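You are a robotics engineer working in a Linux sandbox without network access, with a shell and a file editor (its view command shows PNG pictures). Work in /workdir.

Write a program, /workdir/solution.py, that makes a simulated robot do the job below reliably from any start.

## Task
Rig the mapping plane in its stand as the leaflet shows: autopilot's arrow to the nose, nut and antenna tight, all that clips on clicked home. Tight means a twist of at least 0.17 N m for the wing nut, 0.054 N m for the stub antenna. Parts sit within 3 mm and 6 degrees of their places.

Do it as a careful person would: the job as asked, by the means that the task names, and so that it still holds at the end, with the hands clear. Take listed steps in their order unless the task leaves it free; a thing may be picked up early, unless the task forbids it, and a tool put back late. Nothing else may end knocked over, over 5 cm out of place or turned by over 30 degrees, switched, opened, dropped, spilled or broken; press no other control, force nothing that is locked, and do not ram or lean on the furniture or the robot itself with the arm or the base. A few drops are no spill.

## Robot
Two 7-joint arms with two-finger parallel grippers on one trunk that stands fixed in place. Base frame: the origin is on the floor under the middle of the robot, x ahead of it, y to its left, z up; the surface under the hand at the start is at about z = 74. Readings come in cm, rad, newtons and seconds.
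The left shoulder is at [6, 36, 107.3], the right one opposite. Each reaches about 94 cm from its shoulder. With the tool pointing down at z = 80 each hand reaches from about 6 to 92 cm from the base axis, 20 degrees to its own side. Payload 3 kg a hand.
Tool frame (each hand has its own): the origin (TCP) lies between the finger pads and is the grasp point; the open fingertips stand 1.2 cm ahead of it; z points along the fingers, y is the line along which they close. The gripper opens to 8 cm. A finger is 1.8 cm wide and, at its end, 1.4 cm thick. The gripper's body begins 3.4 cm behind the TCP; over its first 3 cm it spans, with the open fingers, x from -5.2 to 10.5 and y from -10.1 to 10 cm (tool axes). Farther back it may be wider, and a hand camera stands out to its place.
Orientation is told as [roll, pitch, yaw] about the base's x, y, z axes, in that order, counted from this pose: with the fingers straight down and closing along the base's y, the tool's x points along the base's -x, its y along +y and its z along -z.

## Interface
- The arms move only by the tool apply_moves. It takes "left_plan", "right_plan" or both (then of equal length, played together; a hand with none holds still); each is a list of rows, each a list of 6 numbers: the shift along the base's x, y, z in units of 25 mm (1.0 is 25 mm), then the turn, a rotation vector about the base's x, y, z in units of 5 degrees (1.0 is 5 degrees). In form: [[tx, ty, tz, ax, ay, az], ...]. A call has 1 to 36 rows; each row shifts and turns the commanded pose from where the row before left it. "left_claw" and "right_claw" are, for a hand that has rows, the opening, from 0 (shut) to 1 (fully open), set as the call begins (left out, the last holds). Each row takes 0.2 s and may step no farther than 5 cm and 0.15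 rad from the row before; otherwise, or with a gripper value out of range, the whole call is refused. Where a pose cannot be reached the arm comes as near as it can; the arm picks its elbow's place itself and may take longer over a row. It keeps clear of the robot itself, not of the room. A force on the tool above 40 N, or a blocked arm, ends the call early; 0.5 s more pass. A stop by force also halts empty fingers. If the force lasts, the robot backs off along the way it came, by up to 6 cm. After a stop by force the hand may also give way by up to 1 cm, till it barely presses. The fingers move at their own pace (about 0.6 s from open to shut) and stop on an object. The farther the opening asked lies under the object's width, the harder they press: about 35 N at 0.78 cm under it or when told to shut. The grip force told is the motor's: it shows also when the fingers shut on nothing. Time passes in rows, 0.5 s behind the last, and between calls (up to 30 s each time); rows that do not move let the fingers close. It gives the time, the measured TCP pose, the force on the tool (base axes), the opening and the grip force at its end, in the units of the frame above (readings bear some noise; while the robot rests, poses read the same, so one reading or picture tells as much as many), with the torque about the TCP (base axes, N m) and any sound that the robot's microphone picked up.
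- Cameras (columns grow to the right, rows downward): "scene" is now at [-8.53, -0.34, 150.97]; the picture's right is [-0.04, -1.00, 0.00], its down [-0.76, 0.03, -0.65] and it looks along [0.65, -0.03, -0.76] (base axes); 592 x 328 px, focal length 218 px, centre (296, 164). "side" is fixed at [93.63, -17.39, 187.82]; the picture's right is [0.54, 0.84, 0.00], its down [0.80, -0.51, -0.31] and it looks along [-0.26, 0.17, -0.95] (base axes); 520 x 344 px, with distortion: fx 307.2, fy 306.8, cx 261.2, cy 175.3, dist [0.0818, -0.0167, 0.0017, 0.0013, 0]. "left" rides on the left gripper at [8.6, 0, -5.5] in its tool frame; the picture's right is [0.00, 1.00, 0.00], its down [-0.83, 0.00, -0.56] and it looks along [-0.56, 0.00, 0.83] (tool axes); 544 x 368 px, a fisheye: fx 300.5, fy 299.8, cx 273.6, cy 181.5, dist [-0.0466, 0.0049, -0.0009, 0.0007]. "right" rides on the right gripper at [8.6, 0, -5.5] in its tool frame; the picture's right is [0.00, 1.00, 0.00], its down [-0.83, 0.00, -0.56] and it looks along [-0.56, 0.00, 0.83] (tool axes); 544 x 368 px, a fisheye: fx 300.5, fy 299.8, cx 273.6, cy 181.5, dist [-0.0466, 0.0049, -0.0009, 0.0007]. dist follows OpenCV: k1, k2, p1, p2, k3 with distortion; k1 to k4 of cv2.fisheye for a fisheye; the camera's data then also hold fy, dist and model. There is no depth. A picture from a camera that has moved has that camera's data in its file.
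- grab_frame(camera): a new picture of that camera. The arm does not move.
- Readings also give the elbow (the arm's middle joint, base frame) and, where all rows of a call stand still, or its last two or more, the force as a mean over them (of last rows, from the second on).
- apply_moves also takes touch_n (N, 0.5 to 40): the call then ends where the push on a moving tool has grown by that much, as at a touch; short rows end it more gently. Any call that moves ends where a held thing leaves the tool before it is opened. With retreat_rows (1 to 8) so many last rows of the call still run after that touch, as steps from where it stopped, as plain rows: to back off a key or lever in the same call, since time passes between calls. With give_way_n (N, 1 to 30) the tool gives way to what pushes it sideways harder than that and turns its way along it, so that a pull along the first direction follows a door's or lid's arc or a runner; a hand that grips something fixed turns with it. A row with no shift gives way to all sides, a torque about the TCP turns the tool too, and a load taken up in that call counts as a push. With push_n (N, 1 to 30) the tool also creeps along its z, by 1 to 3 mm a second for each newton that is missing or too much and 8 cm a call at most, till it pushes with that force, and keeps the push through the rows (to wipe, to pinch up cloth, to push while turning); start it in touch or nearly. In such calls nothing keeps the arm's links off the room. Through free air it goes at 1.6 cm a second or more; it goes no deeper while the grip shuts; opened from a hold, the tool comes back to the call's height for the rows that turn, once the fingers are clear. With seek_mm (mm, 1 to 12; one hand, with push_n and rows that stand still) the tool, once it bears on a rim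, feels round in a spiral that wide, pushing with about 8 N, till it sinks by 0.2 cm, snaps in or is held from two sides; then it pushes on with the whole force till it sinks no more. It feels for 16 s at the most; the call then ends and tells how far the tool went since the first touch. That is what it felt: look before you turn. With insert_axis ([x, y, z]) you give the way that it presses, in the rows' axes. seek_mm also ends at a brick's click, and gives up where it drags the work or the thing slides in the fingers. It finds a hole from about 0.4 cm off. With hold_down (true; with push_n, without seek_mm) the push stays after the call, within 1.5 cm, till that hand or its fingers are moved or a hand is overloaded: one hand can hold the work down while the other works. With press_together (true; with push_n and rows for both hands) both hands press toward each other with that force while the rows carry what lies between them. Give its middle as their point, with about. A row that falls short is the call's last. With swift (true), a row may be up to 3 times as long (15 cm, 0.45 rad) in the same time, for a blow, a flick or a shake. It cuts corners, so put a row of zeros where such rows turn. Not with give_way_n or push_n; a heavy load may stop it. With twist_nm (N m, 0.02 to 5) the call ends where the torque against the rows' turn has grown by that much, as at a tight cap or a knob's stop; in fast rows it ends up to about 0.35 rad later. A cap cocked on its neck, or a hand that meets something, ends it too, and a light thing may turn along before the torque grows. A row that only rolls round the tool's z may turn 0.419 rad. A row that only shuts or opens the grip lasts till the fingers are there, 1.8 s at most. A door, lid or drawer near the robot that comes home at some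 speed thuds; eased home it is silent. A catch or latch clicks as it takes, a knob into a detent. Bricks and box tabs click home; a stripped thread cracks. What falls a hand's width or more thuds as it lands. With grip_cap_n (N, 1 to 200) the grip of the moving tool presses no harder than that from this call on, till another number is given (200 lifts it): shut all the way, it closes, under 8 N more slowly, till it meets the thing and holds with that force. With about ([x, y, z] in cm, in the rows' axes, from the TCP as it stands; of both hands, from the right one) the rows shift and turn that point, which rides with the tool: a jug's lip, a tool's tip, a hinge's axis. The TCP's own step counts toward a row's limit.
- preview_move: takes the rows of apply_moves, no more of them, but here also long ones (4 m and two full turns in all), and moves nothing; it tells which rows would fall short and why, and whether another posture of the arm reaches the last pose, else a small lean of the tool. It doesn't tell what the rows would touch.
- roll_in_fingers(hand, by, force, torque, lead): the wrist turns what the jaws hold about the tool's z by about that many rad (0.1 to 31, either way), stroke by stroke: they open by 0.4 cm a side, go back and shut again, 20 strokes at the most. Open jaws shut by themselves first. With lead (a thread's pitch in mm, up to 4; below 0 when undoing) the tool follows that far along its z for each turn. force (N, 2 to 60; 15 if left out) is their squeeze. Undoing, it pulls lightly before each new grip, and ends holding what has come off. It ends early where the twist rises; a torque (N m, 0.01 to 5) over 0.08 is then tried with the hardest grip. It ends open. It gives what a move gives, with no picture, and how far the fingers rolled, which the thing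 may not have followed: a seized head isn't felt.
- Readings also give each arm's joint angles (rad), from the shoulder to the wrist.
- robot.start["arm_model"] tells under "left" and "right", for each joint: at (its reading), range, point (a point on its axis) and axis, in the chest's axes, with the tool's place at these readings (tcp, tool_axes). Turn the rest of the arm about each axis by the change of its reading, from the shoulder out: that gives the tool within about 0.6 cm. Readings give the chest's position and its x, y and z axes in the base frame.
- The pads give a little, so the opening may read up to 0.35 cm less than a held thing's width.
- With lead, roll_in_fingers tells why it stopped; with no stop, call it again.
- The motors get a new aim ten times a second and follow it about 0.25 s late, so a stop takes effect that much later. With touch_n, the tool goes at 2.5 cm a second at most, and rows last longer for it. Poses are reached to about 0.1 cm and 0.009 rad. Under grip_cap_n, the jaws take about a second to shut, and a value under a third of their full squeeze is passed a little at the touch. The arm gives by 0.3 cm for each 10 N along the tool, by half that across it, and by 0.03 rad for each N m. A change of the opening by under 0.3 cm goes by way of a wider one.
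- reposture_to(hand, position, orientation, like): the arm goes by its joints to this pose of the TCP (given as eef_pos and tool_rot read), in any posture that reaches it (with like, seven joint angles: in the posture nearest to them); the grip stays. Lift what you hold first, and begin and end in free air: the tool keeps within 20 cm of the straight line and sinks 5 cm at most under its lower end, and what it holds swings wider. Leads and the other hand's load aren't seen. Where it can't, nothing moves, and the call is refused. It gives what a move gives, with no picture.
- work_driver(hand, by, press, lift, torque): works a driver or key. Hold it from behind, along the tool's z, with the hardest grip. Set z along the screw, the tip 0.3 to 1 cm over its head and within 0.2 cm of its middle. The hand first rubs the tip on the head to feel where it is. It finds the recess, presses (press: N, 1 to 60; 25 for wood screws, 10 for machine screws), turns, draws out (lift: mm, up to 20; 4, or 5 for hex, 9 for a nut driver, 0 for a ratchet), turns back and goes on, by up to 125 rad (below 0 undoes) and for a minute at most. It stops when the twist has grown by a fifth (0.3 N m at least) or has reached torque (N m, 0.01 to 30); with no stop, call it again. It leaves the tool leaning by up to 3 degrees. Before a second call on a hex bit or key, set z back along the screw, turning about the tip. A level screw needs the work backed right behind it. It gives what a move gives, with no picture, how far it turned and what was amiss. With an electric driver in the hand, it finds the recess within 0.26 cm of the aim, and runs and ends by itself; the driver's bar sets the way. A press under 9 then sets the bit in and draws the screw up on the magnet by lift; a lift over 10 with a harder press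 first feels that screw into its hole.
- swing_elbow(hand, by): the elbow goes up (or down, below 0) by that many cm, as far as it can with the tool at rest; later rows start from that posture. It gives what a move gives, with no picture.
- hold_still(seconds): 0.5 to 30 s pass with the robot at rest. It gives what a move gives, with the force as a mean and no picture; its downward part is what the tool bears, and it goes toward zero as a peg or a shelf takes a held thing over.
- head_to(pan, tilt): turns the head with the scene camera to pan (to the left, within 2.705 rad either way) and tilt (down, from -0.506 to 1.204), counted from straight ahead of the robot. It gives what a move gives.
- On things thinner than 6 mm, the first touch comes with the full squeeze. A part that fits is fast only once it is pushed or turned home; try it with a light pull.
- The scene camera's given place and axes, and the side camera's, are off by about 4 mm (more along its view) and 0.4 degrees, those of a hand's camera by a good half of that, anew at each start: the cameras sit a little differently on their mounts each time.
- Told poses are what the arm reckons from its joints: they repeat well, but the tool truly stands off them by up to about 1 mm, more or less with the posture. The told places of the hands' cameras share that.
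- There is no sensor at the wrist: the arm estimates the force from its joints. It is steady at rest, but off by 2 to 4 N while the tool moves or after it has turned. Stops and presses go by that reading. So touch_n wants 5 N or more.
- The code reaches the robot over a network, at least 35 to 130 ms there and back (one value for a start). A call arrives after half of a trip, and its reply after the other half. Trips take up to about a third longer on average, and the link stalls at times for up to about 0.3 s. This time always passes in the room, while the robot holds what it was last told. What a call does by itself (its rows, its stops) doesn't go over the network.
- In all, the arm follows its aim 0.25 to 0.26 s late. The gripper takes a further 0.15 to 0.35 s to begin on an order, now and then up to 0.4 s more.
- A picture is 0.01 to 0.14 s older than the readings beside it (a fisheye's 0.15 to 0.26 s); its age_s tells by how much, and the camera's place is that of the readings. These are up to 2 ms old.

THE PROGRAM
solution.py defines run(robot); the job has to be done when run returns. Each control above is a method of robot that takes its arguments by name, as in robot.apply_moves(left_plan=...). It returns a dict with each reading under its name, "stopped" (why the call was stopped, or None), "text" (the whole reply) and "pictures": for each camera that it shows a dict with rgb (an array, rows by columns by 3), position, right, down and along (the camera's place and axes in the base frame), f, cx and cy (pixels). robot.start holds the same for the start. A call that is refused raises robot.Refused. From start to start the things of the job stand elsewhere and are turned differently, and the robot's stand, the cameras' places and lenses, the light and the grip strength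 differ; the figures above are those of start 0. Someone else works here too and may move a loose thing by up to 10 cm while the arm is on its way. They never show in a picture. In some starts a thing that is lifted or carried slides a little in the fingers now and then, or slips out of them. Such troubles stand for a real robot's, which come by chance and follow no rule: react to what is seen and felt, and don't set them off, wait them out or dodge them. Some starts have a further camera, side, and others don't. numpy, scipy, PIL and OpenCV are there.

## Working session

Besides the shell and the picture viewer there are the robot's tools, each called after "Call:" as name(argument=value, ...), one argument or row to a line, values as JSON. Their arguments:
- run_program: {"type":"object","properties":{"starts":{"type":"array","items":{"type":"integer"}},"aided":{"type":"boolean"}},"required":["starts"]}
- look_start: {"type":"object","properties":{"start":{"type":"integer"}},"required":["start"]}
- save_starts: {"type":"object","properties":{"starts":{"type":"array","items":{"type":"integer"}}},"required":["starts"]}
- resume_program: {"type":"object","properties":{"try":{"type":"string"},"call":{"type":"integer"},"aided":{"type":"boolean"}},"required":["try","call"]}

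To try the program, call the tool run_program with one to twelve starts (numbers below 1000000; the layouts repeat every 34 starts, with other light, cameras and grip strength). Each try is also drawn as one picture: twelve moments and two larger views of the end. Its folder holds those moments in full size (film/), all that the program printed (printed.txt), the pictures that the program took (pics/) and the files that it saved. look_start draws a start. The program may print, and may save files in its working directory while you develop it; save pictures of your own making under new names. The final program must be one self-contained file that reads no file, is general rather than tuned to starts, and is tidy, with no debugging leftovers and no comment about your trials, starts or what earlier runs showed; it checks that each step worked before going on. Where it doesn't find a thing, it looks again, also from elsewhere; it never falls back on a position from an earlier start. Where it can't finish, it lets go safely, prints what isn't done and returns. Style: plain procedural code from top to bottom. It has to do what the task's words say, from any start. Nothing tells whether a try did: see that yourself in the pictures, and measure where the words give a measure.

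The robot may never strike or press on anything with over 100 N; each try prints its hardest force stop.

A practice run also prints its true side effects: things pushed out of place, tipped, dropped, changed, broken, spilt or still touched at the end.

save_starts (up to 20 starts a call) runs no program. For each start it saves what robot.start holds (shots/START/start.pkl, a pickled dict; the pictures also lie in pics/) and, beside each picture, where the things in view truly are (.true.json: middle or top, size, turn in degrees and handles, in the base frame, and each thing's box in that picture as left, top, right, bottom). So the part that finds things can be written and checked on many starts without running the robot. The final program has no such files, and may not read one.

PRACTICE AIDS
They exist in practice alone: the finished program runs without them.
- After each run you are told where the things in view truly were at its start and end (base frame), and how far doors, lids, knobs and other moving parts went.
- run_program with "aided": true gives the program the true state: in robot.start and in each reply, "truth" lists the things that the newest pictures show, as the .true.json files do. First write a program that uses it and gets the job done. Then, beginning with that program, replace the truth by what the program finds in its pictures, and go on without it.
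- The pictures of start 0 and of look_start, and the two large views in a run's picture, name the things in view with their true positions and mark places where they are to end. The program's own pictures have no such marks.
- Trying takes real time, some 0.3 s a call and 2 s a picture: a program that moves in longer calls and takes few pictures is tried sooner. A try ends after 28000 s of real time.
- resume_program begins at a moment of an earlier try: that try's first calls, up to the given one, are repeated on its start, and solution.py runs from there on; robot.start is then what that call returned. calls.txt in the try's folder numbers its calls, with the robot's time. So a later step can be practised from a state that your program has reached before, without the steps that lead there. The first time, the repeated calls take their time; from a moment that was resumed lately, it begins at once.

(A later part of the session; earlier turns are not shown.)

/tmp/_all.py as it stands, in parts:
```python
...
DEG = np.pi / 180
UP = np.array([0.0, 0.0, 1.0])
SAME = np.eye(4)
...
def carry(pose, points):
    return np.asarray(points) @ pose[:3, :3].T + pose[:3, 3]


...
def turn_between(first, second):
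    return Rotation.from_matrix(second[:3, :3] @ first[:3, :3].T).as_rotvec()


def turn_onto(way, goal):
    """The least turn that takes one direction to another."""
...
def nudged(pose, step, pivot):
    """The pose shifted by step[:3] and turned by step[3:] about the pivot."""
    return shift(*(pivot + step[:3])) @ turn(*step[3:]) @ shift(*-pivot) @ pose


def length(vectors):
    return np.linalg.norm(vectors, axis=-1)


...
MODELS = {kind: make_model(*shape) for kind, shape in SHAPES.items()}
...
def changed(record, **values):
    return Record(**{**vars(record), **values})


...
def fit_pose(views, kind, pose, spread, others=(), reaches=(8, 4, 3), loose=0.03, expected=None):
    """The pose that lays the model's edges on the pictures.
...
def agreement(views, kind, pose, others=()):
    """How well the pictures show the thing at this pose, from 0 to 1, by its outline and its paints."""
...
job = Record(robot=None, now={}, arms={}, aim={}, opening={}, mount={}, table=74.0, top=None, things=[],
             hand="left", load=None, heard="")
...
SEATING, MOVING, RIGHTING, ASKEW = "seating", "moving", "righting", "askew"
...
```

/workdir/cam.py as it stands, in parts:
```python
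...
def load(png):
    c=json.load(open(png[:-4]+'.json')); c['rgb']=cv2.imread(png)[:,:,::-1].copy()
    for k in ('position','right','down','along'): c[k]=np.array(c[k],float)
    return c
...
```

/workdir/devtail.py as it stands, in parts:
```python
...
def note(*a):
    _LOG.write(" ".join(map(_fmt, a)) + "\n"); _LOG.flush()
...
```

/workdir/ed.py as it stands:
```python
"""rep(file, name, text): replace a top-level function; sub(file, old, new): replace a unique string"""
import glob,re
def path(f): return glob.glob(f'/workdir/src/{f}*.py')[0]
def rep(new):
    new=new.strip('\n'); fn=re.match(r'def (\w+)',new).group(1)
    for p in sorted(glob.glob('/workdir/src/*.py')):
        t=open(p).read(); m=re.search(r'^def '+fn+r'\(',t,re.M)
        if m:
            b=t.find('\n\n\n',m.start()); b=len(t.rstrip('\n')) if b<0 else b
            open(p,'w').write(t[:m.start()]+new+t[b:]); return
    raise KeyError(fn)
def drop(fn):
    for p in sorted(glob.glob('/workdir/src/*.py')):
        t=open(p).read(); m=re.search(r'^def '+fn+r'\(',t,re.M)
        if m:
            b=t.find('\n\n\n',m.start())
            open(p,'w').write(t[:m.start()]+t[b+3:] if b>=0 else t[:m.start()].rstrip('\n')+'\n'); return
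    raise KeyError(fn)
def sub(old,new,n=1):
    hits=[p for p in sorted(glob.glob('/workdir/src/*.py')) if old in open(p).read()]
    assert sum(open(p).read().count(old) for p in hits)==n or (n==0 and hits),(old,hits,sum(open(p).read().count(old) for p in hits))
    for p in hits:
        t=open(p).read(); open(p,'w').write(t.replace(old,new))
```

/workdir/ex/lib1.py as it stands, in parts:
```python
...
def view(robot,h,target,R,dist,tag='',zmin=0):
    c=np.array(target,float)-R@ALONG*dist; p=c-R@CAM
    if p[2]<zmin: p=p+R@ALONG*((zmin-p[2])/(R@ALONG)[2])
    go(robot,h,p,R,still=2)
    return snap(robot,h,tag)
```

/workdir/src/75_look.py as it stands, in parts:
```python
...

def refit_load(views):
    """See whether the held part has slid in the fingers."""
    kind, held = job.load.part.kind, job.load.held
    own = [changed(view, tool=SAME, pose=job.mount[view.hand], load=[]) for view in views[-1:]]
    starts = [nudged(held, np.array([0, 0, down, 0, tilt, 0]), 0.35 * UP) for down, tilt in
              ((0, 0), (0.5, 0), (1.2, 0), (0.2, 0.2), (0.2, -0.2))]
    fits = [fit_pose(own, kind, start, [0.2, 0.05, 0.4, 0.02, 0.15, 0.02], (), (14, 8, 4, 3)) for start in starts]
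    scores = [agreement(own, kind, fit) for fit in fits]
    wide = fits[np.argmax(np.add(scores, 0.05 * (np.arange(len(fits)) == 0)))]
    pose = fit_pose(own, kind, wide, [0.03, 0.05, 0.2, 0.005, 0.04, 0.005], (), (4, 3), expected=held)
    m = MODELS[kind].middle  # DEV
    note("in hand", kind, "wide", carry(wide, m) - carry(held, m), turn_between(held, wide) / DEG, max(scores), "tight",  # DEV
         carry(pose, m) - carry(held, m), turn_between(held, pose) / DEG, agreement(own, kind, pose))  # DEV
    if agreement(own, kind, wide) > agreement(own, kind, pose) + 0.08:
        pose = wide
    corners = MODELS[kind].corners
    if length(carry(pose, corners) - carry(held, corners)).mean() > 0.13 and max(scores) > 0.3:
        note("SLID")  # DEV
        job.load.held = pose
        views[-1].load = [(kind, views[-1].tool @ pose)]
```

Call:
run_program(
  starts=[17,18,27,20,51,52,61,2,3,34,59,68],
)

```text
start 17: the program ran to its end; ended at 775 s after 380 calls; force stops 0; side effects: none; picture: runs/011_start17/film.png
truly, at the start (base frame, cm): plane battery middle [62.5, 21.0, 75.7], turned 141.0 degrees; mapping camera middle [71.3, 32.3, 75.7], turned 145.0 degrees; autopilot middle [76.7, 25.0, 75.6], turned -21.0 degrees; red-banded wing middle [76.2, -37.2, 76.7], turned -5.0 degrees; wing servo middle [75.2, 8.8, 75.4], turned 145.0 degrees; green-banded wing middle [87.5, 40.6, 75.1], turned 93.0 degrees; wing servo middle [57.7, 11.4, 75.4], turned -151.0 degrees; wing clamp middle [63.9, 29.7, 74.4], turned 8.0 degrees; tailplane middle [90.0, -18.5, 74.4], turned -96.0 degrees; bay hatch middle [85.1, 13.9, 75.6], turned 84.0 degrees; gps puck middle [53.0, 15.1, 74.7], turned -27.0 degrees; wing nut middle [87.6, 6.6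, 74.7], turned -121.0 degrees; tail fin middle [78.4, -10.7, 78.1], turned 72.0 degrees; stub antenna middle [64.9, -51.2, 77.0], turned -11.0 degrees; motor pod middle [56.3, -12.4, 75.7], turned 13.0 degrees; motor pod middle [52.9, -26.6, 75.7], turned -121.0 degrees
truly, at the end (base frame, cm): plane battery middle [62.5, 21.0, 75.7], turned 141.0 degrees; mapping camera middle [71.3, 32.3, 75.7], turned 145.0 degrees; autopilot middle [76.7, 25.0, 75.6], turned -21.0 degrees; red-banded wing middle [76.2, -37.2, 76.7], turned -5.0 degrees; wing servo middle [75.2, 8.8, 75.4], turned 145.0 degrees; green-banded wing middle [87.5, 40.6, 75.1], turned 93.0 degrees; wing servo middle [57.7, 11.4, 75.4], turned -151.0 degrees; wing clamp middle [63.9, 29.7, 74.4], turned 8.0 degrees; tailplane middle [54.1, -38.2, 74.4], turned -45.0 degrees; bay hatch middle [85.1, 13.9, 75.6], turned 84.0 degrees; gps puck middle [53.0, 15.1, 74.7], turned -27.0 degrees; wing nut middle [87.6, 6.6, 74.7], turned -121.0 degrees; tail fin middle [80.0, -52.0, 78.1], turned -18.0 degrees; stub antenna middle [64.9, -51.2, 77.0], turned -11.0 degrees; motor pod middle [56.3, -12.4, 75.7], turned 13.0 degrees; motor pod middle [52.9, -26.6, 75.7], turned -121.0 degrees
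Stopped: the tailplane has slid in the fingers. Not done: tailplane, fin, antenna

start 18: the program ran to its end; ended at 1389 s after 713 calls; force stops 0; side effects: none; picture: runs/011_start18/film.png
truly, at the start (base frame, cm): plane battery middle [77.4, 30.9, 75.7], turned -156.0 degrees; mapping camera middle [47.1, 18.1, 75.7], turned 55.0 degrees; autopilot middle [64.5, 31.7, 75.6], turned 25.0 degrees; red-banded wing middle [73.1, -46.6, 76.1], turned 13.0 degrees; wing servo middle [55.1, 8.4, 75.4], turned -88.0 degrees; green-banded wing middle [74.7, 44.7, 76.5], turned -171.0 degrees; wing servo middle [61.3, 25.1, 75.4], turned 3.0 degrees; wing clamp middle [61.3, 17.7, 74.4], turned -10.0 degrees; tailplane middle [88.7, -21.8, 74.4], turned -92.0 degrees; bay hatch middle [93.1, 24.7, 75.6], turned -74.0 degrees; gps puck middle [49.2, 27.1, 74.7], turned 160.0 degrees; wing nut middle [77.5, 13.0, 74.7], turned 127.0 degrees; tail fin middle [61.2, -16.2, 78.1], turned 179.0 degrees; stub antenna middle [66.4, -9.5, 77.0], turned 55.0 degrees; motor pod middle [52.2, -12.1, 75.7], turned 97.0 degrees; motor pod middle [60.0, -27.8, 75.7], turned -158.0 degrees
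truly, at the end (base frame, cm): plane battery middle [77.4, 30.9, 75.7], turned -156.0 degrees; mapping camera middle [47.1, 18.1, 75.7], turned 55.0 degrees; autopilot middle [64.5, 31.7, 75.6], turned 25.0 degrees; red-banded wing middle [73.1, -46.6, 76.1], turned 13.0 degrees; wing servo middle [55.1, 8.4, 75.4], turned -88.0 degrees; green-banded wing middle [74.7, 44.7, 76.5], turned -171.0 degrees; wing servo middle [61.3, 25.1, 75.4], turned 3.0 degrees; wing clamp middle [61.3, 17.7, 74.4], turned -10.0 degrees; tailplane middle [80.1, -56.1, 74.4], turned -155.0 degrees; bay hatch middle [93.1, 24.7, 75.6], turned -74.0 degrees; gps puck middle [49.2, 27.1, 74.7], turned 160.0 degrees; wing nut middle [77.5, 13.0, 74.7], turned 127.0 degrees; tail fin middle [61.2, -16.2, 78.1], turned 179.0 degrees; stub antenna middle [68.1, 56.2, 77.0], turned 146.0 degrees; motor pod middle [52.2, -12.1, 75.7], turned 97.0 degrees; motor pod middle [60.0, -27.8, 75.7], turned -158.0 degrees
Stopped: the tailplane cannot be brought to its seat. Not done: tailplane, fin, antenna

start 27: the program ran to its end; ended at 766 s after 373 calls; force stops 0; side effects: none; picture: runs/011_start27/film.png
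truly, at the start (base frame, cm): plane battery middle [57.4, 17.2, 75.7], turned -3.0 degrees; mapping camera middle [53.8, 27.1, 75.7], turned -88.0 degrees; autopilot middle [63.3, 9.8, 75.6], turned 48.0 degrees; red-banded wing middle [81.6, -38.4, 76.4], turned -104.0 degrees; wing servo middle [71.3, 32.5, 75.4], turned -82.0 degrees; green-banded wing middle [70.1, 41.6, 76.7], turned -177.0 degrees; wing servo middle [92.0, 33.2, 75.4], turned -104.0 degrees; wing clamp middle [80.7, -8.9, 74.4], turned 77.0 degrees; tailplane middle [92.4, -38.2, 74.4], turned 125.0 degrees; bay hatch middle [85.6, 16.7, 75.6], turned -130.0 degrees; gps puck middle [48.6, 21.9, 74.7], turned 162.0 degrees; wing nut middle [77.9, 31.7, 74.8], turned -90.0 degrees; tail fin middle [52.9, -41.9, 78.1], turned -103.0 degrees; stub antenna middle [88.9, -16.6, 77.0], turned -179.0 degrees; motor pod middle [61.8, -16.2, 75.7], turned -155.0 degrees; motor pod middle [59.7, -29.9, 75.7], turned -93.0 degrees
truly, at the end (base frame, cm): plane battery middle [57.4, 17.2, 75.7], turned -3.0 degrees; mapping camera middle [53.8, 27.1, 75.7], turned -88.0 degrees; autopilot middle [63.3, 9.8, 75.6], turned 48.0 degrees; red-banded wing middle [70.0, -56.1, 75.1], turned -164.0 degrees; wing servo middle [71.3, 32.5, 75.4], turned -82.0 degrees; green-banded wing middle [70.1, 41.6, 76.7], turned -177.0 degrees; wing servo middle [92.0, 33.2, 75.4], turned -104.0 degrees; wing clamp middle [80.7, -8.9, 74.4], turned 77.0 degrees; tailplane middle [80.0, -32.1, 74.4], turned -64.0 degrees; bay hatch middle [85.6, 16.7, 75.6], turned -130.0 degrees; gps puck middle [48.6, 21.9, 74.7], turned 162.0 degrees; wing nut middle [77.9, 31.7, 74.8], turned -90.0 degrees; tail fin middle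 [52.9, -41.9, 78.1], turned -103.0 degrees; stub antenna middle [88.9, -16.6, 77.0], turned -179.0 degrees; motor pod middle [61.8, -16.2, 75.7], turned -155.0 degrees; motor pod middle [59.7, -29.9, 75.7], turned -93.0 degrees
Stopped: the tailplane has slid in the fingers. Not done: tailplane, fin, antenna

start 20: the program ran to its end; ended at 736 s after 371 calls; force stops 0; side effects: none; picture: runs/011_start20/film.png
truly, at the start (base frame, cm): plane battery middle [58.6, 4.8, 75.7], turned 19.0 degrees; mapping camera middle [56.6, 20.6, 75.7], turned 23.0 degrees; autopilot middle [77.9, 20.0, 75.6], turned 47.0 degrees; red-banded wing middle [63.0, -53.6, 75.1], turned 160.0 degrees; wing servo middle [64.2, -19.5, 75.4], turned -37.0 degrees; green-banded wing middle [57.1, 45.4, 76.2], turned -114.0 degrees; wing servo middle [50.8, 2.7, 75.4], turned 100.0 degrees; wing clamp middle [87.6, 15.7, 74.4], turned -21.0 degrees; tailplane middle [91.0, -37.5, 74.4], turned -91.0 degrees; bay hatch middle [86.0, 34.0, 75.6], turned -42.0 degrees; gps puck middle [48.6, 9.8, 74.7], turned -46.0 degrees; wing nut middle [63.9, 12.6, 74.7], turned -120.0 degrees; tail fin middle [65.5, -35.0, 78.1], turned -30.0 degrees; stub antenna middle [88.2, -17.4, 77.0], turned 119.0 degrees; motor pod middle [53.5, -18.7, 75.7], turned -74.0 degrees; motor pod middle [52.1, -32.0, 75.7], turned -89.0 degrees
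truly, at the end (base frame, cm): plane battery middle [58.6, 4.8, 75.7], turned 19.0 degrees; mapping camera middle [56.6, 20.6, 75.7], turned 23.0 degrees; autopilot middle [77.9, 20.0, 75.6], turned 47.0 degrees; red-banded wing middle [63.0, -53.6, 75.1], turned 160.0 degrees; wing servo middle [64.2, -19.5, 75.4], turned -37.0 degrees; green-banded wing middle [57.1, 45.4, 76.2], turned -114.0 degrees; wing servo middle [50.8, 2.7, 75.4], turned 100.0 degrees; wing clamp middle [87.6, 15.7, 74.4], turned -21.0 degrees; tailplane middle [80.2, -36.1, 74.4], turned -73.0 degrees; bay hatch middle [86.0, 34.0, 75.6], turned -42.0 degrees; gps puck middle [48.6, 9.8, 74.7], turned -46.0 degrees; wing nut middle [63.9, 12.6, 74.7], turned -120.0 degrees; tail fin middle [65.5, -35.0, 78.1], turned -30.0 degrees; stub antenna middle [88.2, -17.4, 77.0], turned 119.0 degrees; motor pod middle [53.5, -18.7, 75.7], turned -74.0 degrees; motor pod middle [52.1, -32.0, 75.7], turned -89.0 degrees
Stopped: the tailplane has slid in the fingers. Not done: tailplane, fin, antenna

start 51: the program ran to its end; ended at 750 s after 367 calls; force stops 0; side effects: none; picture: runs/011_start51/film.png
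truly, at the start (base frame, cm): plane battery middle [62.5, 21.0, 75.7], turned 141.0 degrees; mapping camera middle [71.3, 32.3, 75.7], turned 145.0 degrees; autopilot middle [76.7, 25.1, 75.6], turned -21.0 degrees; red-banded wing middle [76.2, -37.1, 76.7], turned -5.0 degrees; wing servo middle [75.2, 8.9, 75.4], turned 145.0 degrees; green-banded wing middle [87.5, 40.6, 75.1], turned 93.0 degrees; wing servo middle [57.7, 11.4, 75.4], turned -151.0 degrees; wing clamp middle [63.8, 29.7, 74.4], turned 8.0 degrees; tailplane middle [90.0, -18.4, 74.4], turned -96.0 degrees; bay hatch middle [85.0, 14.0, 75.6], turned 84.0 degrees; gps puck middle [53.0, 15.1, 74.7], turned -27.0 degrees; wing nut middle [87.6, 6.7, 74.7], turned -121.0 degrees; tail fin middle [78.4, -10.7, 78.1], turned 72.0 degrees; stub antenna middle [64.9, -51.1, 77.0], turned -11.0 degrees; motor pod middle [56.3, -12.4, 75.7], turned 13.0 degrees; motor pod middle [52.9, -26.6, 75.7], turned -121.0 degrees
truly, at the end (base frame, cm): plane battery middle [62.5, 21.0, 75.7], turned 141.0 degrees; mapping camera middle [71.3, 32.3, 75.7], turned 145.0 degrees; autopilot middle [76.7, 25.1, 75.6], turned -21.0 degrees; red-banded wing middle [76.2, -37.1, 76.7], turned -5.0 degrees; wing servo middle [75.2, 8.9, 75.4], turned 145.0 degrees; green-banded wing middle [87.5, 40.6, 75.1], turned 93.0 degrees; wing servo middle [57.7, 11.4, 75.4], turned -151.0 degrees; wing clamp middle [63.8, 29.7, 74.4], turned 8.0 degrees; tailplane middle [54.0, -45.9, 74.4], turned -5.0 degrees; bay hatch middle [85.0, 14.0, 75.6], turned 84.0 degrees; gps puck middle [53.0, 15.1, 74.7], turned -27.0 degrees; wing nut middle [87.6, 6.7, 74.7], turned -121.0 degrees; tail fin middle [80.0, -51.7,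 78.1], turned 173.0 degrees; stub antenna middle [64.9, -51.1, 77.0], turned -11.0 degrees; motor pod middle [56.3, -12.4, 75.7], turned 13.0 degrees; motor pod middle [52.9, -26.6, 75.7], turned -121.0 degrees
Stopped: the tailplane has slid in the fingers. Not done: tailplane, fin, antenna

start 52: the program ran to its end; ended at 716 s after 349 calls; force stops 0; side effects: none; picture: runs/011_start52/film.png
truly, at the start (base frame, cm): plane battery middle [77.4, 30.9, 75.7], turned -156.0 degrees; mapping camera middle [47.1, 18.1, 75.7], turned 55.0 degrees; autopilot middle [64.5, 31.7, 75.6], turned 25.0 degrees; red-banded wing middle [73.1, -46.6, 76.1], turned 13.0 degrees; wing servo middle [55.1, 8.4, 75.4], turned -88.0 degrees; green-banded wing middle [74.7, 44.7, 76.5], turned -171.0 degrees; wing servo middle [61.3, 25.1, 75.4], turned 3.0 degrees; wing clamp middle [61.3, 17.7, 74.4], turned -10.0 degrees; tailplane middle [88.7, -21.8, 74.4], turned -92.0 degrees; bay hatch middle [93.1, 24.7, 75.6], turned -74.0 degrees; gps puck middle [49.2, 27.1, 74.7], turned 160.0 degrees; wing nut middle [77.5, 13.0, 74.7], turned 127.0 degrees; tail fin middle [61.2, -16.2, 78.1], turned 179.0 degrees; stub antenna middle [66.4, -9.5, 77.0], turned 55.0 degrees; motor pod middle [52.2, -12.1, 75.7], turned 97.0 degrees; motor pod middle [60.0, -27.8, 75.7], turned -158.0 degrees
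truly, at the end (base frame, cm): plane battery middle [77.4, 30.9, 75.7], turned -156.0 degrees; mapping camera middle [47.1, 18.1, 75.7], turned 55.0 degrees; autopilot middle [64.5, 31.7, 75.6], turned 25.0 degrees; red-banded wing middle [73.1, -46.6, 76.1], turned 13.0 degrees; wing servo middle [55.1, 8.4, 75.4], turned -88.0 degrees; green-banded wing middle [74.7, 44.7, 76.5], turned -171.0 degrees; wing servo middle [61.3, 25.1, 75.4], turned 3.0 degrees; wing clamp middle [61.3, 17.7, 74.4], turned -10.0 degrees; tailplane middle [52.0, -36.1, 74.4], turned -63.0 degrees; bay hatch middle [93.1, 24.7, 75.6], turned -74.0 degrees; gps puck middle [49.2, 27.1, 74.7], turned 160.0 degrees; wing nut middle [77.5, 13.0, 74.7], turned 127.0 degrees; tail fin middle [61.2, -16.2, 78.1], turned 179.0 degrees; stub antenna middle [55.9, 32.0, 77.0], turned 175.0 degrees; motor pod middle [52.2, -12.1, 75.7], turned 97.0 degrees; motor pod middle [60.0, -27.8, 75.7], turned -158.0 degrees
Stopped: the tailplane has slid in the fingers. Not done: tailplane, fin, antenna

start 61: the program ran to its end; ended at 695 s after 365 calls; force stops 0; side effects: none; picture: runs/011_start61/film.png
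truly, at the start (base frame, cm): plane battery middle [57.4, 17.2, 75.7], turned -3.0 degrees; mapping camera middle [53.8, 27.1, 75.7], turned -88.0 degrees; autopilot middle [63.3, 9.8, 75.6], turned 48.0 degrees; red-banded wing middle [81.6, -38.4, 76.4], turned -104.0 degrees; wing servo middle [71.3, 32.5, 75.4], turned -82.0 degrees; green-banded wing middle [70.1, 41.6, 76.7], turned -177.0 degrees; wing servo middle [92.0, 33.2, 75.4], turned -104.0 degrees; wing clamp middle [80.7, -8.9, 74.4], turned 77.0 degrees; tailplane middle [92.4, -38.2, 74.4], turned 125.0 degrees; bay hatch middle [85.6, 16.7, 75.6], turned -130.0 degrees; gps puck middle [48.6, 21.9, 74.7], turned 162.0 degrees; wing nut middle [77.9, 31.7, 74.8], turned -90.0 degrees; tail fin middle [52.9, -41.9, 78.1], turned -103.0 degrees; stub antenna middle [88.9, -16.6, 77.0], turned -179.0 degrees; motor pod middle [61.8, -16.2, 75.7], turned -155.0 degrees; motor pod middle [59.7, -29.9, 75.7], turned -93.0 degrees
truly, at the end (base frame, cm): plane battery middle [57.4, 17.2, 75.7], turned -3.0 degrees; mapping camera middle [53.8, 27.1, 75.7], turned -88.0 degrees; autopilot middle [63.3, 9.8, 75.6], turned 48.0 degrees; red-banded wing middle [70.0, -56.2, 75.1], turned -164.0 degrees; wing servo middle [71.3, 32.5, 75.4], turned -82.0 degrees; green-banded wing middle [70.1, 41.6, 76.7], turned -177.0 degrees; wing servo middle [92.0, 33.2, 75.4], turned -104.0 degrees; wing clamp middle [80.7, -8.9, 74.4], turned 77.0 degrees; tailplane middle [80.0, -32.0, 74.4], turned -86.0 degrees; bay hatch middle [85.6, 16.7, 75.6], turned -130.0 degrees; gps puck middle [48.6, 21.9, 74.7], turned 162.0 degrees; wing nut middle [77.9, 31.7, 74.8], turned -90.0 degrees; tail fin middle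 [52.9, -41.9, 78.1], turned -103.0 degrees; stub antenna middle [88.9, -16.6, 77.0], turned -179.0 degrees; motor pod middle [61.8, -16.2, 75.7], turned -155.0 degrees; motor pod middle [59.7, -29.9, 75.7], turned -93.0 degrees
Stopped: the tailplane has slid in the fingers. Not done: tailplane, fin, antenna

start 2: the program ran to its end; ended at 588 s after 309 calls; force stops 0; side effects: none; picture: runs/011_start2/film.png
truly, at the start (base frame, cm): plane battery middle [57.9, 14.0, 75.7], turned 76.0 degrees; mapping camera middle [54.5, 6.6, 75.7], turned 131.0 degrees; autopilot middle [42.3, 29.2, 75.6], turned -15.0 degrees; red-banded wing middle [53.1, -49.4, 76.3], turned 17.0 degrees; wing servo middle [70.8, -11.8, 75.4], turned 129.0 degrees; green-banded wing middle [82.2, 34.0, 76.2], turned 168.0 degrees; wing servo middle [57.8, 44.1, 75.4], turned -16.0 degrees; wing clamp middle [84.5, 14.0, 74.4], turned 0.0 degrees; tailplane middle [83.7, -40.3, 74.4], turned 81.0 degrees; bay hatch middle [70.9, 11.9, 75.6], turned -176.0 degrees; gps puck middle [57.3, 25.3, 74.7], turned 139.0 degrees; wing nut middle [77.6, 32.7, 74.8], turned 50.0 degrees; tail fin middle [84.7, -11.4, 78.1], turned 89.0 degrees; stub antenna middle [62.4, -24.1, 77.0], turned 135.0 degrees; motor pod middle [49.9, -16.6, 75.7], turned 11.0 degrees; motor pod middle [48.2, -31.5, 75.7], turned -90.0 degrees
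truly, at the end (base frame, cm): plane battery middle [49.9, 15.9, 75.7], turned 139.0 degrees; mapping camera middle [54.5, 6.6, 75.7], turned 131.0 degrees; autopilot middle [42.3, 29.2, 75.6], turned -15.0 degrees; red-banded wing middle [53.1, -49.4, 76.3], turned 17.0 degrees; wing servo middle [70.8, -11.8, 75.4], turned 129.0 degrees; green-banded wing middle [82.2, 34.0, 76.2], turned 168.0 degrees; wing servo middle [57.8, 44.1, 75.4], turned -16.0 degrees; wing clamp middle [84.5, 14.0, 74.4], turned 0.0 degrees; tailplane middle [83.7, -40.3, 74.4], turned 81.0 degrees; bay hatch middle [70.9, 11.9, 75.6], turned -176.0 degrees; gps puck middle [57.3, 25.3, 74.7], turned 139.0 degrees; tail fin middle [84.7, -11.4, 78.1], turned 89.0 degrees; stub antenna middle [62.4, -24.1, 77.0], turned 135.0 degrees; motor pod middle [49.9, -16.6, 75.7], turned 11.0 degrees; motor pod middle [48.2, -31.5, 75.7], turned -90.0 degrees; winglet middle [75.4, -20.0, 76.7], turned -90.0 degrees
Stopped: the battery has slid in the fingers. Not done: battery, camera, autopilot, hatch, gps, green wing, red wing, clamp, nut, servo, servo, pod, pod, winglet, winglet, tailplane, fin, antenna

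start 3: the program ran to its end; ended at 540 s after 306 calls; force stops 0; side effects: none; picture: runs/011_start3/film.png
truly, at the start (base frame, cm): plane battery middle [45.0, 17.6, 75.7], turned -84.0 degrees; mapping camera middle [65.7, 23.2, 75.7], turned 92.0 degrees; autopilot middle [45.5, 23.0, 75.6], turned -93.0 degrees; red-banded wing middle [53.7, -53.2, 75.9], turned -58.0 degrees; wing servo middle [50.3, 10.3, 75.4], turned 62.0 degrees; green-banded wing middle [40.5, 46.3, 75.9], turned -169.0 degrees; wing servo middle [36.8, 18.5, 75.4], turned 8.0 degrees; wing clamp middle [73.3, 26.2, 74.4], turned 164.0 degrees; tailplane middle [74.9, -21.9, 74.4], turned -90.0 degrees; bay hatch middle [68.2, 46.2, 75.6], turned -100.0 degrees; gps puck middle [40.3, 29.0, 74.7], turned -60.0 degrees; wing nut middle [63.9, 28.2, 74.7], turned -7.0 degrees; tail fin middle [83.9, -29.5, 78.1], turned -58.0 degrees; stub antenna middle [58.0, -30.9, 77.0], turned 119.0 degrees; motor pod middle [32.2, -13.3, 75.7], turned 160.0 degrees; motor pod middle [45.5, -28.1, 75.7], turned 18.0 degrees
truly, at the end (base frame, cm): plane battery middle [45.0, 17.6, 75.7], turned -84.0 degrees; mapping camera middle [65.7, 23.2, 75.7], turned 92.0 degrees; autopilot middle [45.5, 23.0, 75.6], turned -93.0 degrees; red-banded wing middle [53.7, -53.2, 75.9], turned -58.0 degrees; wing servo middle [50.3, 10.3, 75.4], turned 62.0 degrees; green-banded wing middle [40.5, 46.3, 75.9], turned -169.0 degrees; wing servo middle [36.8, 18.5, 75.4], turned 8.0 degrees; wing clamp middle [73.3, 26.2, 74.4], turned 164.0 degrees; tailplane middle [80.2, -46.1, 74.4], turned -121.0 degrees; bay hatch middle [68.2, 46.2, 75.6], turned -100.0 degrees; gps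 puck middle [40.3, 29.0, 74.7], turned -60.0 degrees; wing nut middle [63.9, 28.2, 74.7], turned -7.0 degrees; tail fin middle [83.9, -29.5, 78.1], turned -58.0 degrees; stub antenna middle [58.0, -30.9, 77.0], turned 119.0 degrees; motor pod middle [32.2, -13.3, 75.7], turned 160.0 degrees; motor pod middle [45.5, -28.1, 75.7], turned 18.0 degrees
Stopped: stopped in row 9 (right hand): the held thing left the tool; the commanded pose is now the measured one. Not done: tailplane, fin, antenna

start 34: the program ran to its end; ended at 646 s after 325 calls; force stops 0; side effects: none; picture: runs/011_start34/film.png
truly, at the start (base frame, cm): plane battery middle [50.7, 21.4, 75.7], turned -116.0 degrees; mapping camera middle [47.4, 30.7, 75.7], turned -39.0 degrees; autopilot middle [38.3, 31.4, 75.6], turned 179.0 degrees; red-banded wing middle [55.5, -41.6, 75.9], turned -161.0 degrees; wing servo middle [63.1, 43.6, 75.4], turned 111.0 degrees; green-banded wing middle [71.9, 51.0, 76.2], turned -1.0 degrees; wing servo middle [70.4, 32.8, 75.4], turned -147.0 degrees; wing clamp middle [81.4, 44.7, 74.4], turned -145.0 degrees; tailplane middle [87.2, -25.7, 74.4], turned 38.0 degrees; bay hatch middle [72.7, 22.4, 75.6], turned -95.0 degrees; gps puck middle [41.9, 36.6, 74.7], turned 3.0 degrees; wing nut middle [77.0, 30.3, 74.8], turned -60.0 degrees; tail fin middle [52.3, -2.6, 78.1], turned -97.0 degrees; stub antenna middle [52.4, 1.4, 77.0], turned 23.0 degrees; motor pod middle [40.0, -2.9, 75.7], turned 35.0 degrees; motor pod middle [45.7, -18.5, 75.7], turned -140.0 degrees
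truly, at the end (base frame, cm): plane battery middle [50.7, 21.4, 75.7], turned -116.0 degrees; mapping camera middle [47.4, 30.7, 75.7], turned -39.0 degrees; autopilot middle [38.3, 31.4, 75.6], turned 179.0 degrees; red-banded wing middle [55.5, -41.6, 75.9], turned -161.0 degrees; wing servo middle [63.1, 43.6, 75.4], turned 111.0 degrees; green-banded wing middle [70.0, 56.0, 75.1], turned 94.0 degrees; wing servo middle [70.4, 32.8, 75.4], turned -147.0 degrees; wing clamp middle [81.4, 44.6, 74.4], turned -144.0 degrees; tailplane middle [87.2, -25.7, 74.4], turned 38.0 degrees; bay hatch middle [72.7, 22.4, 75.6], turned -95.0 degrees; gps puck middle [41.9, 36.6, 74.7], turned 3.0 degrees; wing nut middle [77.0, 30.3, 74.8], turned -60.0 degrees; tail fin middle [52.3, -2.6, 78.1], turned -97.0 degrees; stub antenna middle [52.4, 1.4, 77.0], turned 23.0 degrees; motor pod middle [40.0, -2.9, 75.7], turned 35.0 degrees; motor pod middle [45.7, -18.5, 75.7], turned -140.0 degrees
Stopped: the green wing has slid in the fingers. Not done: green wing, red wing, clamp, nut, servo, servo, pod, pod, winglet, winglet, tailplane, fin, antenna

start 59: the program ran to its end; ended at 594 s after 336 calls; force stops 0; side effects: none; picture: runs/011_start59/film.png
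truly, at the start (base frame, cm): plane battery middle [53.9, 9.0, 75.7], turned 103.0 degrees; mapping camera middle [66.8, 30.0, 75.7], turned -47.0 degrees; autopilot middle [43.0, 4.8, 75.6], turned -10.0 degrees; red-banded wing middle [48.9, -55.6, 76.4], turned -17.0 degrees; wing servo middle [44.9, 11.2, 75.4], turned -169.0 degrees; green-banded wing middle [45.6, 43.0, 76.4], turned -24.0 degrees; wing servo middle [53.0, 17.6, 75.4], turned 130.0 degrees; wing clamp middle [52.6, 24.1, 74.4], turned -97.0 degrees; tailplane middle [80.4, -41.4, 74.4], turned 159.0 degrees; bay hatch middle [79.7, 27.2, 75.6], turned 133.0 degrees; gps puck middle [69.2, 9.7, 74.7], turned 164.0 degrees; wing nut middle [70.1, 2.9, 74.7], turned 77.0 degrees; tail fin middle [60.2, -38.9, 78.1], turned 111.0 degrees; stub antenna middle [63.1, -31.5, 77.0], turned 17.0 degrees; motor pod middle [46.3, -16.2, 75.7], turned 159.0 degrees; motor pod middle [45.8, -33.8, 75.7], turned 36.0 degrees
truly, at the end (base frame, cm): plane battery middle [53.9, 9.0, 75.7], turned 103.0 degrees; mapping camera middle [66.8, 30.0, 75.7], turned -47.0 degrees; autopilot middle [43.0, 4.8, 75.6], turned -10.0 degrees; red-banded wing middle [48.9, -55.6, 76.4], turned -17.0 degrees; wing servo middle [44.9, 11.2, 75.4], turned -169.0 degrees; green-banded wing middle [69.9, 50.0, 75.1], turned -25.0 degrees; wing servo middle [53.0, 17.6, 75.4], turned 130.0 degrees; wing clamp middle [52.6, 24.1, 74.4], turned -97.0 degrees; tailplane middle [80.4, -41.4, 74.4], turned 159.0 degrees; bay hatch middle [79.7, 27.2, 75.6], turned 133.0 degrees; gps puck middle [69.2, 9.7, 74.7], turned 164.0 degrees; wing nut middle [74.0, 36.1, 74.8], turned 107.0 degrees; tail fin middle [60.2, -38.9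, 78.1], turned 111.0 degrees; stub antenna middle [63.1, -31.5, 77.0], turned 17.0 degrees; motor pod middle [46.3, -16.2, 75.7], turned 159.0 degrees; motor pod middle [45.8, -33.8, 75.7], turned 36.0 degrees
Stopped: the green wing has slid in the fingers. Not done: green wing, red wing, clamp, nut, servo, servo, pod, pod, winglet, winglet, tailplane, fin, antenna

start 68: the program ran to its end; ended at 625 s after 328 calls; force stops 0; side effects: none; picture: runs/011_start68/film.png
truly, at the start (base frame, cm): plane battery middle [50.7, 21.4, 75.7], turned -116.0 degrees; mapping camera middle [47.4, 30.7, 75.7], turned -39.0 degrees; autopilot middle [38.3, 31.4, 75.6], turned 179.0 degrees; red-banded wing middle [55.5, -41.6, 75.9], turned -161.0 degrees; wing servo middle [63.1, 43.6, 75.4], turned 111.0 degrees; green-banded wing middle [71.9, 51.0, 76.2], turned -1.0 degrees; wing servo middle [70.4, 32.8, 75.4], turned -147.0 degrees; wing clamp middle [81.4, 44.7, 74.4], turned -145.0 degrees; tailplane middle [87.2, -25.7, 74.4], turned 38.0 degrees; bay hatch middle [72.7, 22.4, 75.6], turned -95.0 degrees; gps puck middle [41.9, 36.6, 74.7], turned 3.0 degrees; wing nut middle [77.0, 30.3, 74.8], turned -60.0 degrees; tail fin middle [52.3, -2.6, 78.1], turned -97.0 degrees; stub antenna middle [52.4, 1.4, 77.0], turned 23.0 degrees; motor pod middle [40.0, -2.9, 75.7], turned 35.0 degrees; motor pod middle [45.7, -18.5, 75.7], turned -140.0 degrees
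truly, at the end (base frame, cm): plane battery middle [74.1, -20.2, 75.7], turned -147.0 degrees; mapping camera middle [47.4, 30.7, 75.7], turned -39.0 degrees; autopilot middle [38.3, 31.4, 75.6], turned 179.0 degrees; red-banded wing middle [55.5, -41.6, 75.9], turned -161.0 degrees; wing servo middle [63.1, 43.6, 75.4], turned 111.0 degrees; green-banded wing middle [71.9, 51.0, 76.2], turned -1.0 degrees; wing servo middle [70.4, 32.8, 75.4], turned -147.0 degrees; wing clamp middle [81.4, 44.7, 74.4], turned -145.0 degrees; tailplane middle [87.2, -25.7, 74.4], turned 38.0 degrees; bay hatch middle [72.7, 22.4, 75.6], turned -95.0 degrees; gps puck middle [41.9, 36.6, 74.7], turned 3.0 degrees; wing nut middle [77.0, 30.3, 74.8], turned -60.0 degrees; tail fin middle [52.3, -2.6, 78.1], turned -97.0 degrees; stub antenna middle [52.4, 1.4, 77.0], turned 23.0 degrees; motor pod middle [40.0, -2.9, 75.7], turned 35.0 degrees; motor pod middle [45.7, -18.5, 75.7], turned -140.0 degrees
Stopped: the battery has slid in the fingers. Not done: battery, camera, autopilot, hatch, gps, green wing, red wing, clamp, nut, servo, servo, pod, pod, winglet, winglet, tailplane, fin, antenna
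```

```bash
cd /workdir; cat > e8.py <<'EOF'
from ed import *
rep('''
def refit_load(views):
    """See how the held part has slid or turned in the fingers; tells whether it can be made out."""
    kind, held = job.load.part.kind, job.load.held
    own = [changed(view, tool=SAME, pose=job.mount[view.hand], load=[]) for view in views[-1:]]
    steps = [(0, 0, down, 0, tilt, 0) for down, tilt in ((0, 0), (0.5, 0), (1.2, 0), (0.2, 0.2), (0.2, -0.2))]
    spread = [0.2, 0.05, 0.4, 0.02, 0.15, 0.02]
    if ASKEW in job.load.hold.uses:
        steps += [np.r_[0, 0, 0, share * turn_onto(axis * np.sign(axis[1]), (0, 1, 0))]
                  for axis in held[:3, :3].T if abs(axis[1]) > 0.4 for share in (0.5, 1)]
        spread = [0.4, 0.2, 0.4, 0.15, 0.15, 0.15]
    fits = [fit_pose(own, kind, nudged(held, np.array(step), 0.35 * UP), spread, (), (14, 8, 4, 3)) for step in steps]
    scores = [agreement(own, kind, fit) + 0.05 * (fit is fits[0]) for fit in fits]
    wide = fits[np.argmax(scores)]
    pose = fit_pose(own, kind, wide, [0.03, 0.05, 0.2, 0.005, 0.04, 0.005], (), (4, 3), expected=held)
    m = MODELS[kind].middle  # DEV
    note("in hand", kind, "wide", carry(wide, m) - carry(held, m), turn_between(held, wide) / DEG, agreement(own, kind, wide), "tight",  # DEV
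         carry(pose, m) - carry(held, m), turn_between(held, pose) / DEG, agreement(own, kind, pose))  # DEV
    if agreement(own, kind, wide) > agreement(own, kind, pose) + 0.08:
        pose = wide
    corners = MODELS[kind].corners
    if length(carry(pose, corners) - carry(held, corners)).mean() > 0.13 and max(scores) > 0.3:
        note("SLID")  # DEV
        job.load.held = pose
        views[-1].load = [(kind, views[-1].tool @ pose)]
    return max(scores) > 0.22
''')
EOF
python e8.py; for s in 17 27 20 51; do echo == $s; grep -E "^pick|^in hand|^slid|^set d|mended|exam|looked" runs/011_start$s/log.txt | head -9 | cut -c1-190; done; echo == 18;  grep -E "^pick|^slid|TROU|exam|looked" runs/011_start18/log.txt | head -8 | cut -c1-190; cat runs/011*/log.txt | grep -c mended
```

```text
== 17
pick fin right cost -1.64 [1.30 0.00 7.05] w 0.60  tilt 0.11 to [79.94 -52.19 74.00] lean 0.18 0.00
in hand fin wide [-0.01 -0.00 -0.10] [0.02 0.97 -0.12] 0.82 tight [-0.00 -0.00 -0.10] [0.03 0.90 -0.06] 0.82
set down share 1 leaning 0.00 unsure True
examined fin 0.71 [79.98 -52.04 78.10] up [-0.01 -0.00 1.00] ((0.71 0) (0.25 0) (0.09 1) (0.04 0) (0.02 95) (0.01 94) (0.01 95) (0.01 94) (0.01 95) (0.00 95) (0.00 95) (-0.00 95))
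pick winglet right cost -2.35 [0.50 0.00 3.05] w 0.50  tilt 0.08 to [55.61 -47.96 74.00] lean 0.23 0.00
in hand winglet wide [-0.11 -0.00 0.02] [0.23 4.57 -0.01] 0.71 tight [-0.01 -0.00 -0.08] [0.13 2.81 -0.04] 0.71
set down share 1 leaning 0.00 unsure True
examined winglet 0.76 [56.07 -47.98 76.73] up [0.01 0.01 1.00] ((0.76 1) (0.33 2) (0.07 94) (0.07 95) (0.03 95) (0.02 0) (0.02 95) (0.02 0) (0.01 94) (0.01 95) (0.00 95) (-0.00 95))
slide tailplane right [-4.60 -4.60 0.00] tilt 19.91
== 27
pick red wing right cost 0.05 [-0.60 -9.20 2.25] w 2.30  tilt 1.30 to [83.71 -52.13 74.00] lean 4.58 0.00
in hand red wing wide [-0.03 0.01 0.00] [0.01 -0.03 -0.07] 0.84 tight [-0.01 0.01 -0.00] [0.02 -0.01 -0.06] 0.83
set down share 1 leaning 0.00 unsure True
examined red wing 0.87 [70.04 -56.01 74.99] up [0.00 0.00 1.00] ((0.87 0) (0.50 179) (0.11 0) (0.06 180) (0.02 0) (0.01 0) (0.00 180) (-0.00 180))
slide tailplane right [-8.31 3.44 0.00] tilt 16.00
mended [-0.20 0.08 -0.44] [0.11 -0.46 -0.48]
slid 0.98
pick tailplane right cost 14.32 [0.22 1.70 1.00] w 5.10  tilt 41.00 to [86.45 0.00 82.69] lean 0.18 8.81
in hand tailplane wide [-0.05 0.01 -0.12] [-0.47 -0.12 1.36] 0.72 tight [-0.01 0.02 -0.14] [-0.72 -0.51 0.89] 0.72
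== 20
slide tailplane right [-6.50 0.00 0.00] tilt 16.00
mended [-0.08 0.02 -0.38] [0.05 -0.29 -0.04]
slid 0.88
pick tailplane right cost 9.67 [0.22 1.70 1.00] w 5.10  tilt 36.00 to [86.44 -5.10 82.17] lean 0.12 3.95
in hand tailplane wide [0.01 0.02 -0.03] [-0.31 0.19 0.22] 0.77 tight [0.00 0.02 -0.02] [-0.19 0.25 0.26] 0.77
in hand tailplane wide [0.01 0.02 -0.02] [-0.31 0.11 0.32] 0.81 tight [0.00 0.02 -0.01] [-0.22 0.20 0.31] 0.81
set down share 1 leaning 0.00 unsure True
examined tailplane 0.84 [80.13 -36.13 74.27] up [-0.00 0.00 1.00] ((0.84 0) (0.33 0) (0.02 0) (0.01 0))
pick tailplane right cost 10.70 [0.22 1.70 1.00] w 5.10  tilt 36.00 to [86.38 -4.84 82.22] lean 0.15 3.93
== 51
pick fin right cost -1.63 [1.30 0.00 7.05] w 0.60  tilt 0.26 to [79.94 -52.19 74.00] lean 0.26 0.00
mended [-0.04 0.36 -0.13] [0.00 -0.11 -0.32]
looked for rest 0 (0.63 0.01) [58.24 -3.42 74.01]
looked for fin 0 (0.77 0.20 0.19) [77.53 -12.52 74.02]
examined fin 0.68 [77.30 -12.59 78.01] up [-0.00 0.00 1.00] ((0.68 0) (0.23 0) (0.07 1) (0.06 0) (0.02 95) (0.02 94) (0.02 95) (0.01 95) (0.01 95) (0.01 94) (0.01 95) (0.00 95))
pick fin right cost -2.12 [0.70 0.00 5.45] w 0.60  tilt 0.15 to [80.03 -51.80 74.00] lean 0.16 0.00
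looked for winglet 0 (0.69 0.16 0.12) [81.02 -17.42 73.89]
mended [-0.10 -0.33 -0.06] [0.00 0.00 0.01]
examined winglet 0.60 [81.43 -17.38 76.67] up [0.01 0.01 1.00] ((0.60 1) (0.24 0) (0.07 95) (0.05 95) (0.05 95) (0.05 0) (0.04 95) (0.04 95) (0.03 94) (0.03 0) (0.03 95) (0.02 95))
== 18
pick antenna left cost -0.13 [0.00 0.00 4.95] w 1.10  tilt 8.00 to [68.00 56.00 74.00] lean 0.05 0.00
examined antenna 0.88 [68.08 56.12 76.97] up [0.00 0.00 1.00] ((0.88 0) (0.88 0) (0.87 0) (0.87 0) (0.06 96) (0.06 96) (0.05 96) (0.05 96) (0.05 96) (0.05 96) (0.05 96) (0.05 96))
slide tailplane right [-4.60 -4.60 0.00] tilt 19.91
slid 0.78
pick tailplane right cost 1.45 [0.00 -1.00 1.00] w 5.00  tilt 16.01 to [80.02 -56.04 74.00] lean 0.48 0.00
examined tailplane 0.76 [79.96 -56.12 74.39] up [-0.00 0.00 1.00] ((0.76 0) (0.23 0) (0.01 0) (0.01 0))
pick tailplane right cost -0.27 [0.00 0.00 1.00] w 5.00  tilt 0.27 to [80.02 -56.04 74.00] lean 0.28 0.00
examined tailplane 0.74 [80.03 -56.08 74.41] up [-0.00 -0.00 1.00] ((0.74 0) (0.22 0) (0.01 0) (0.01 0))
47
```

```bash
cd /workdir && for s in 2 3 34 68; do echo == $s; grep -E "^pick|^in hand|^slid|^set d|TROU|exam|looked" runs/011_start$s/log.txt | head -8 | cut -c1-260; done; grep -h TROU runs/011*/log.txt | cut -c1-60 | sort | uniq -c; grep -h "^survey" runs/011*/log.txt | cut -c1-200; grep -h "==== end" runs/011*/log.txt | tr '\n' ' '
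```

```text
== 2
pick battery left cost 1.72 [0.00 0.00 2.95] w 3.20  tilt 0.20 to [49.89 -5.08 78.45] lean 0.26 0.27
TROUBLE test drop
looked for battery 0 (0.75) [56.85 13.38 73.93]
looked for nut 0 () False
examined battery 1.01 [56.83 13.37 75.65] up [0.00 0.01 1.00] ((1.01 0) (1.00 0) (0.78 180) (0.77 180) (0.62 90) (0.62 90) (0.53 90) (0.53 90) (0.48 1) (0.47 89) (0.47 1) (0.47 89))
pick battery left cost 1.45 [0.00 0.00 2.95] w 3.20  tilt 0.35 to [49.89 -5.08 78.45] lean 0.40 0.27
in hand battery wide [-0.06 -0.01 -0.01] [0.56 1.29 0.18] 0.94 tight [-0.03 -0.00 -0.01] [0.22 1.26 0.06] 0.92
TROUBLE the battery has slid in the fingers
== 3
pick tailplane right cost 5.88 [0.22 1.70 1.00] w 5.10  tilt 16.01 to [71.48 0.13 81.85] lean 0.72 0.34
TROUBLE test drop
looked for tailplane 0 (0.82) [75.02 -21.87 74.06]
examined tailplane 0.79 [74.95 -21.89 74.46] up [0.00 -0.00 1.00] ((0.79 0) (0.22 0) (0.01 0) (0.01 0))
pick tailplane right cost 2.89 [0.00 -1.00 1.00] w 5.00  tilt 8.00 to [71.48 0.13 81.85] lean 0.08 0.34
in hand tailplane wide [0.04 -0.02 0.00] [0.19 -0.09 -0.02] 0.48 tight [0.02 -0.02 0.01] [-0.07 -0.14 -0.04] 0.48
TROUBLE the tailplane has slid in the fingers
in hand tailplane wide [0.04 -0.02 0.01] [-0.02 -0.09 -0.05] 0.78 tight [0.02 -0.02 0.01] [0.01 -0.09 -0.03] 0.79
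== 34
pick green wing left cost 0.17 [-0.60 9.20 2.25] w 2.30  tilt 2.27 to [60.43 9.89 82.54] lean 2.63 0.21
TROUBLE test drop
looked for green wing 0 (0.88) [85.95 51.77 74.50]
examined green wing 0.84 [71.82 50.76 76.06] up [-0.02 0.04 1.00] ((0.84 2) (0.60 178) (0.11 179) (0.07 1) (0.01 0) (0.01 0) (0.00 180) (0.00 180))
pick green wing left cost 0.17 [-0.60 9.20 2.25] w 2.30  tilt 2.19 to [60.43 9.89 82.54] lean 2.37 0.21
in hand green wing wide [-0.01 0.01 -0.00] [-0.01 -0.03 0.05] 0.77 tight [-0.00 0.00 -0.00] [-0.01 -0.02 0.04] 0.77
TROUBLE the green wing has slid in the fingers
in hand green wing wide [0.03 0.01 -0.00] [0.00 -0.09 0.04] 0.85 tight [0.01 0.00 -0.00] [-0.00 -0.10 0.02] 0.85
== 68
pick battery left cost 2.63 [0.00 0.00 2.95] w 3.20  tilt 8.01 to [44.76 10.01 78.51] lean 0.40 0.36
TROUBLE test drop
looked for battery 0 (0.82) [50.15 21.47 73.96]
examined battery 1.05 [50.18 21.48 75.62] up [0.01 0.01 1.00] ((1.05 0) (1.05 0) (0.82 180) (0.82 180) (0.58 90) (0.58 90) (0.58 90) (0.57 90) (0.37 0) (0.37 0) (0.30 90) (0.30 90))
pick battery right cost 2.89 [0.00 0.00 2.95] w 3.20  tilt 0.32 to [44.76 10.01 78.51] lean 0.50 0.36
in hand battery wide [-0.03 -0.00 -0.05] [0.18 1.16 -0.03] 0.94 tight [-0.01 -0.00 -0.05] [0.04 1.04 -0.00] 0.93
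TROUBLE the battery has slid in the fingers
in hand battery wide [-0.03 -0.01 -0.04] [0.34 0.79 0.08] 0.94 tight [-0.02 -0.01 -0.04] [0.14 0.81 0.01] 0.94
      1 TROUBLE stopped in row 10 (right hand): the held thing left 
      1 TROUBLE stopped in row 13 (right hand): the held thing left 
      1 TROUBLE stopped in row 8 (right hand): the held thing left t
      1 TROUBLE stopped in row 9 (right hand): the held thing left t
      4 TROUBLE test drop
     17 TROUBLE the battery has slid in the fingers
     19 TROUBLE the green wing has slid in the fingers
     63 TROUBLE the tailplane has slid in the fingers
      1 TROUBLE the tailplane is not where it was
      1 TROUBLE the tailplane slipped out
      1 TROUBLE the winglet is not where it was
survey {'rest': [0.7, 0.17, 0.1], 'clamp': [0.53, 0.09, 0.08]}
survey {'rest': [0.78, 0.56, 0.14], 'clamp': [0.56, 0.08, 0.05]}
survey {'rest': [0.74, 0.58, 0.41], 'antenna': [0.58, 0.19, 0.18], 'nut': [0.0, 0.0, 0.0]}
survey {'servo': [0.74, 0.51, 0.1]}
survey {'rest': [0.77, 0.08, 0.07]}
survey {'rest': [0.74, 0.57, 0.19], 'servo': [0.59, 0.58, 0.12]}
survey {'camera': [0.63, 0.14]}
survey {'leaflet': [0.86, 0.16], 'rest': [0.67, 0.14, 0.1], 'clamp': [0.5, 0.08, 0.07]}
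survey {'clamp': [0.58, 0.08, 0.06]}
survey {'pod': [0.66, 0.59, 0.39], 'winglet': [0.75, 0.62, 0.57], 'servo': [0.63, 0.59, 0.13]}
survey {'rest': [0.75, 0.32, 0.15]}
survey {'camera': [0.58, 0.26, 0.17]}
==== end cpu 58 real 983 ==== end cpu 146 real 1808 ==== end cpu 43 real 769 ==== end cpu 40 real 935 ==== end cpu 67 real 962 ==== end cpu 31 real 753 ==== end cpu 39 real 870 ==== end cpu 83 real 966 ==== end cpu 45 real 935 ==== end cpu 44 real 833 ==== end cpu 61 real 898 ==== end cpu 40 real 822 
```

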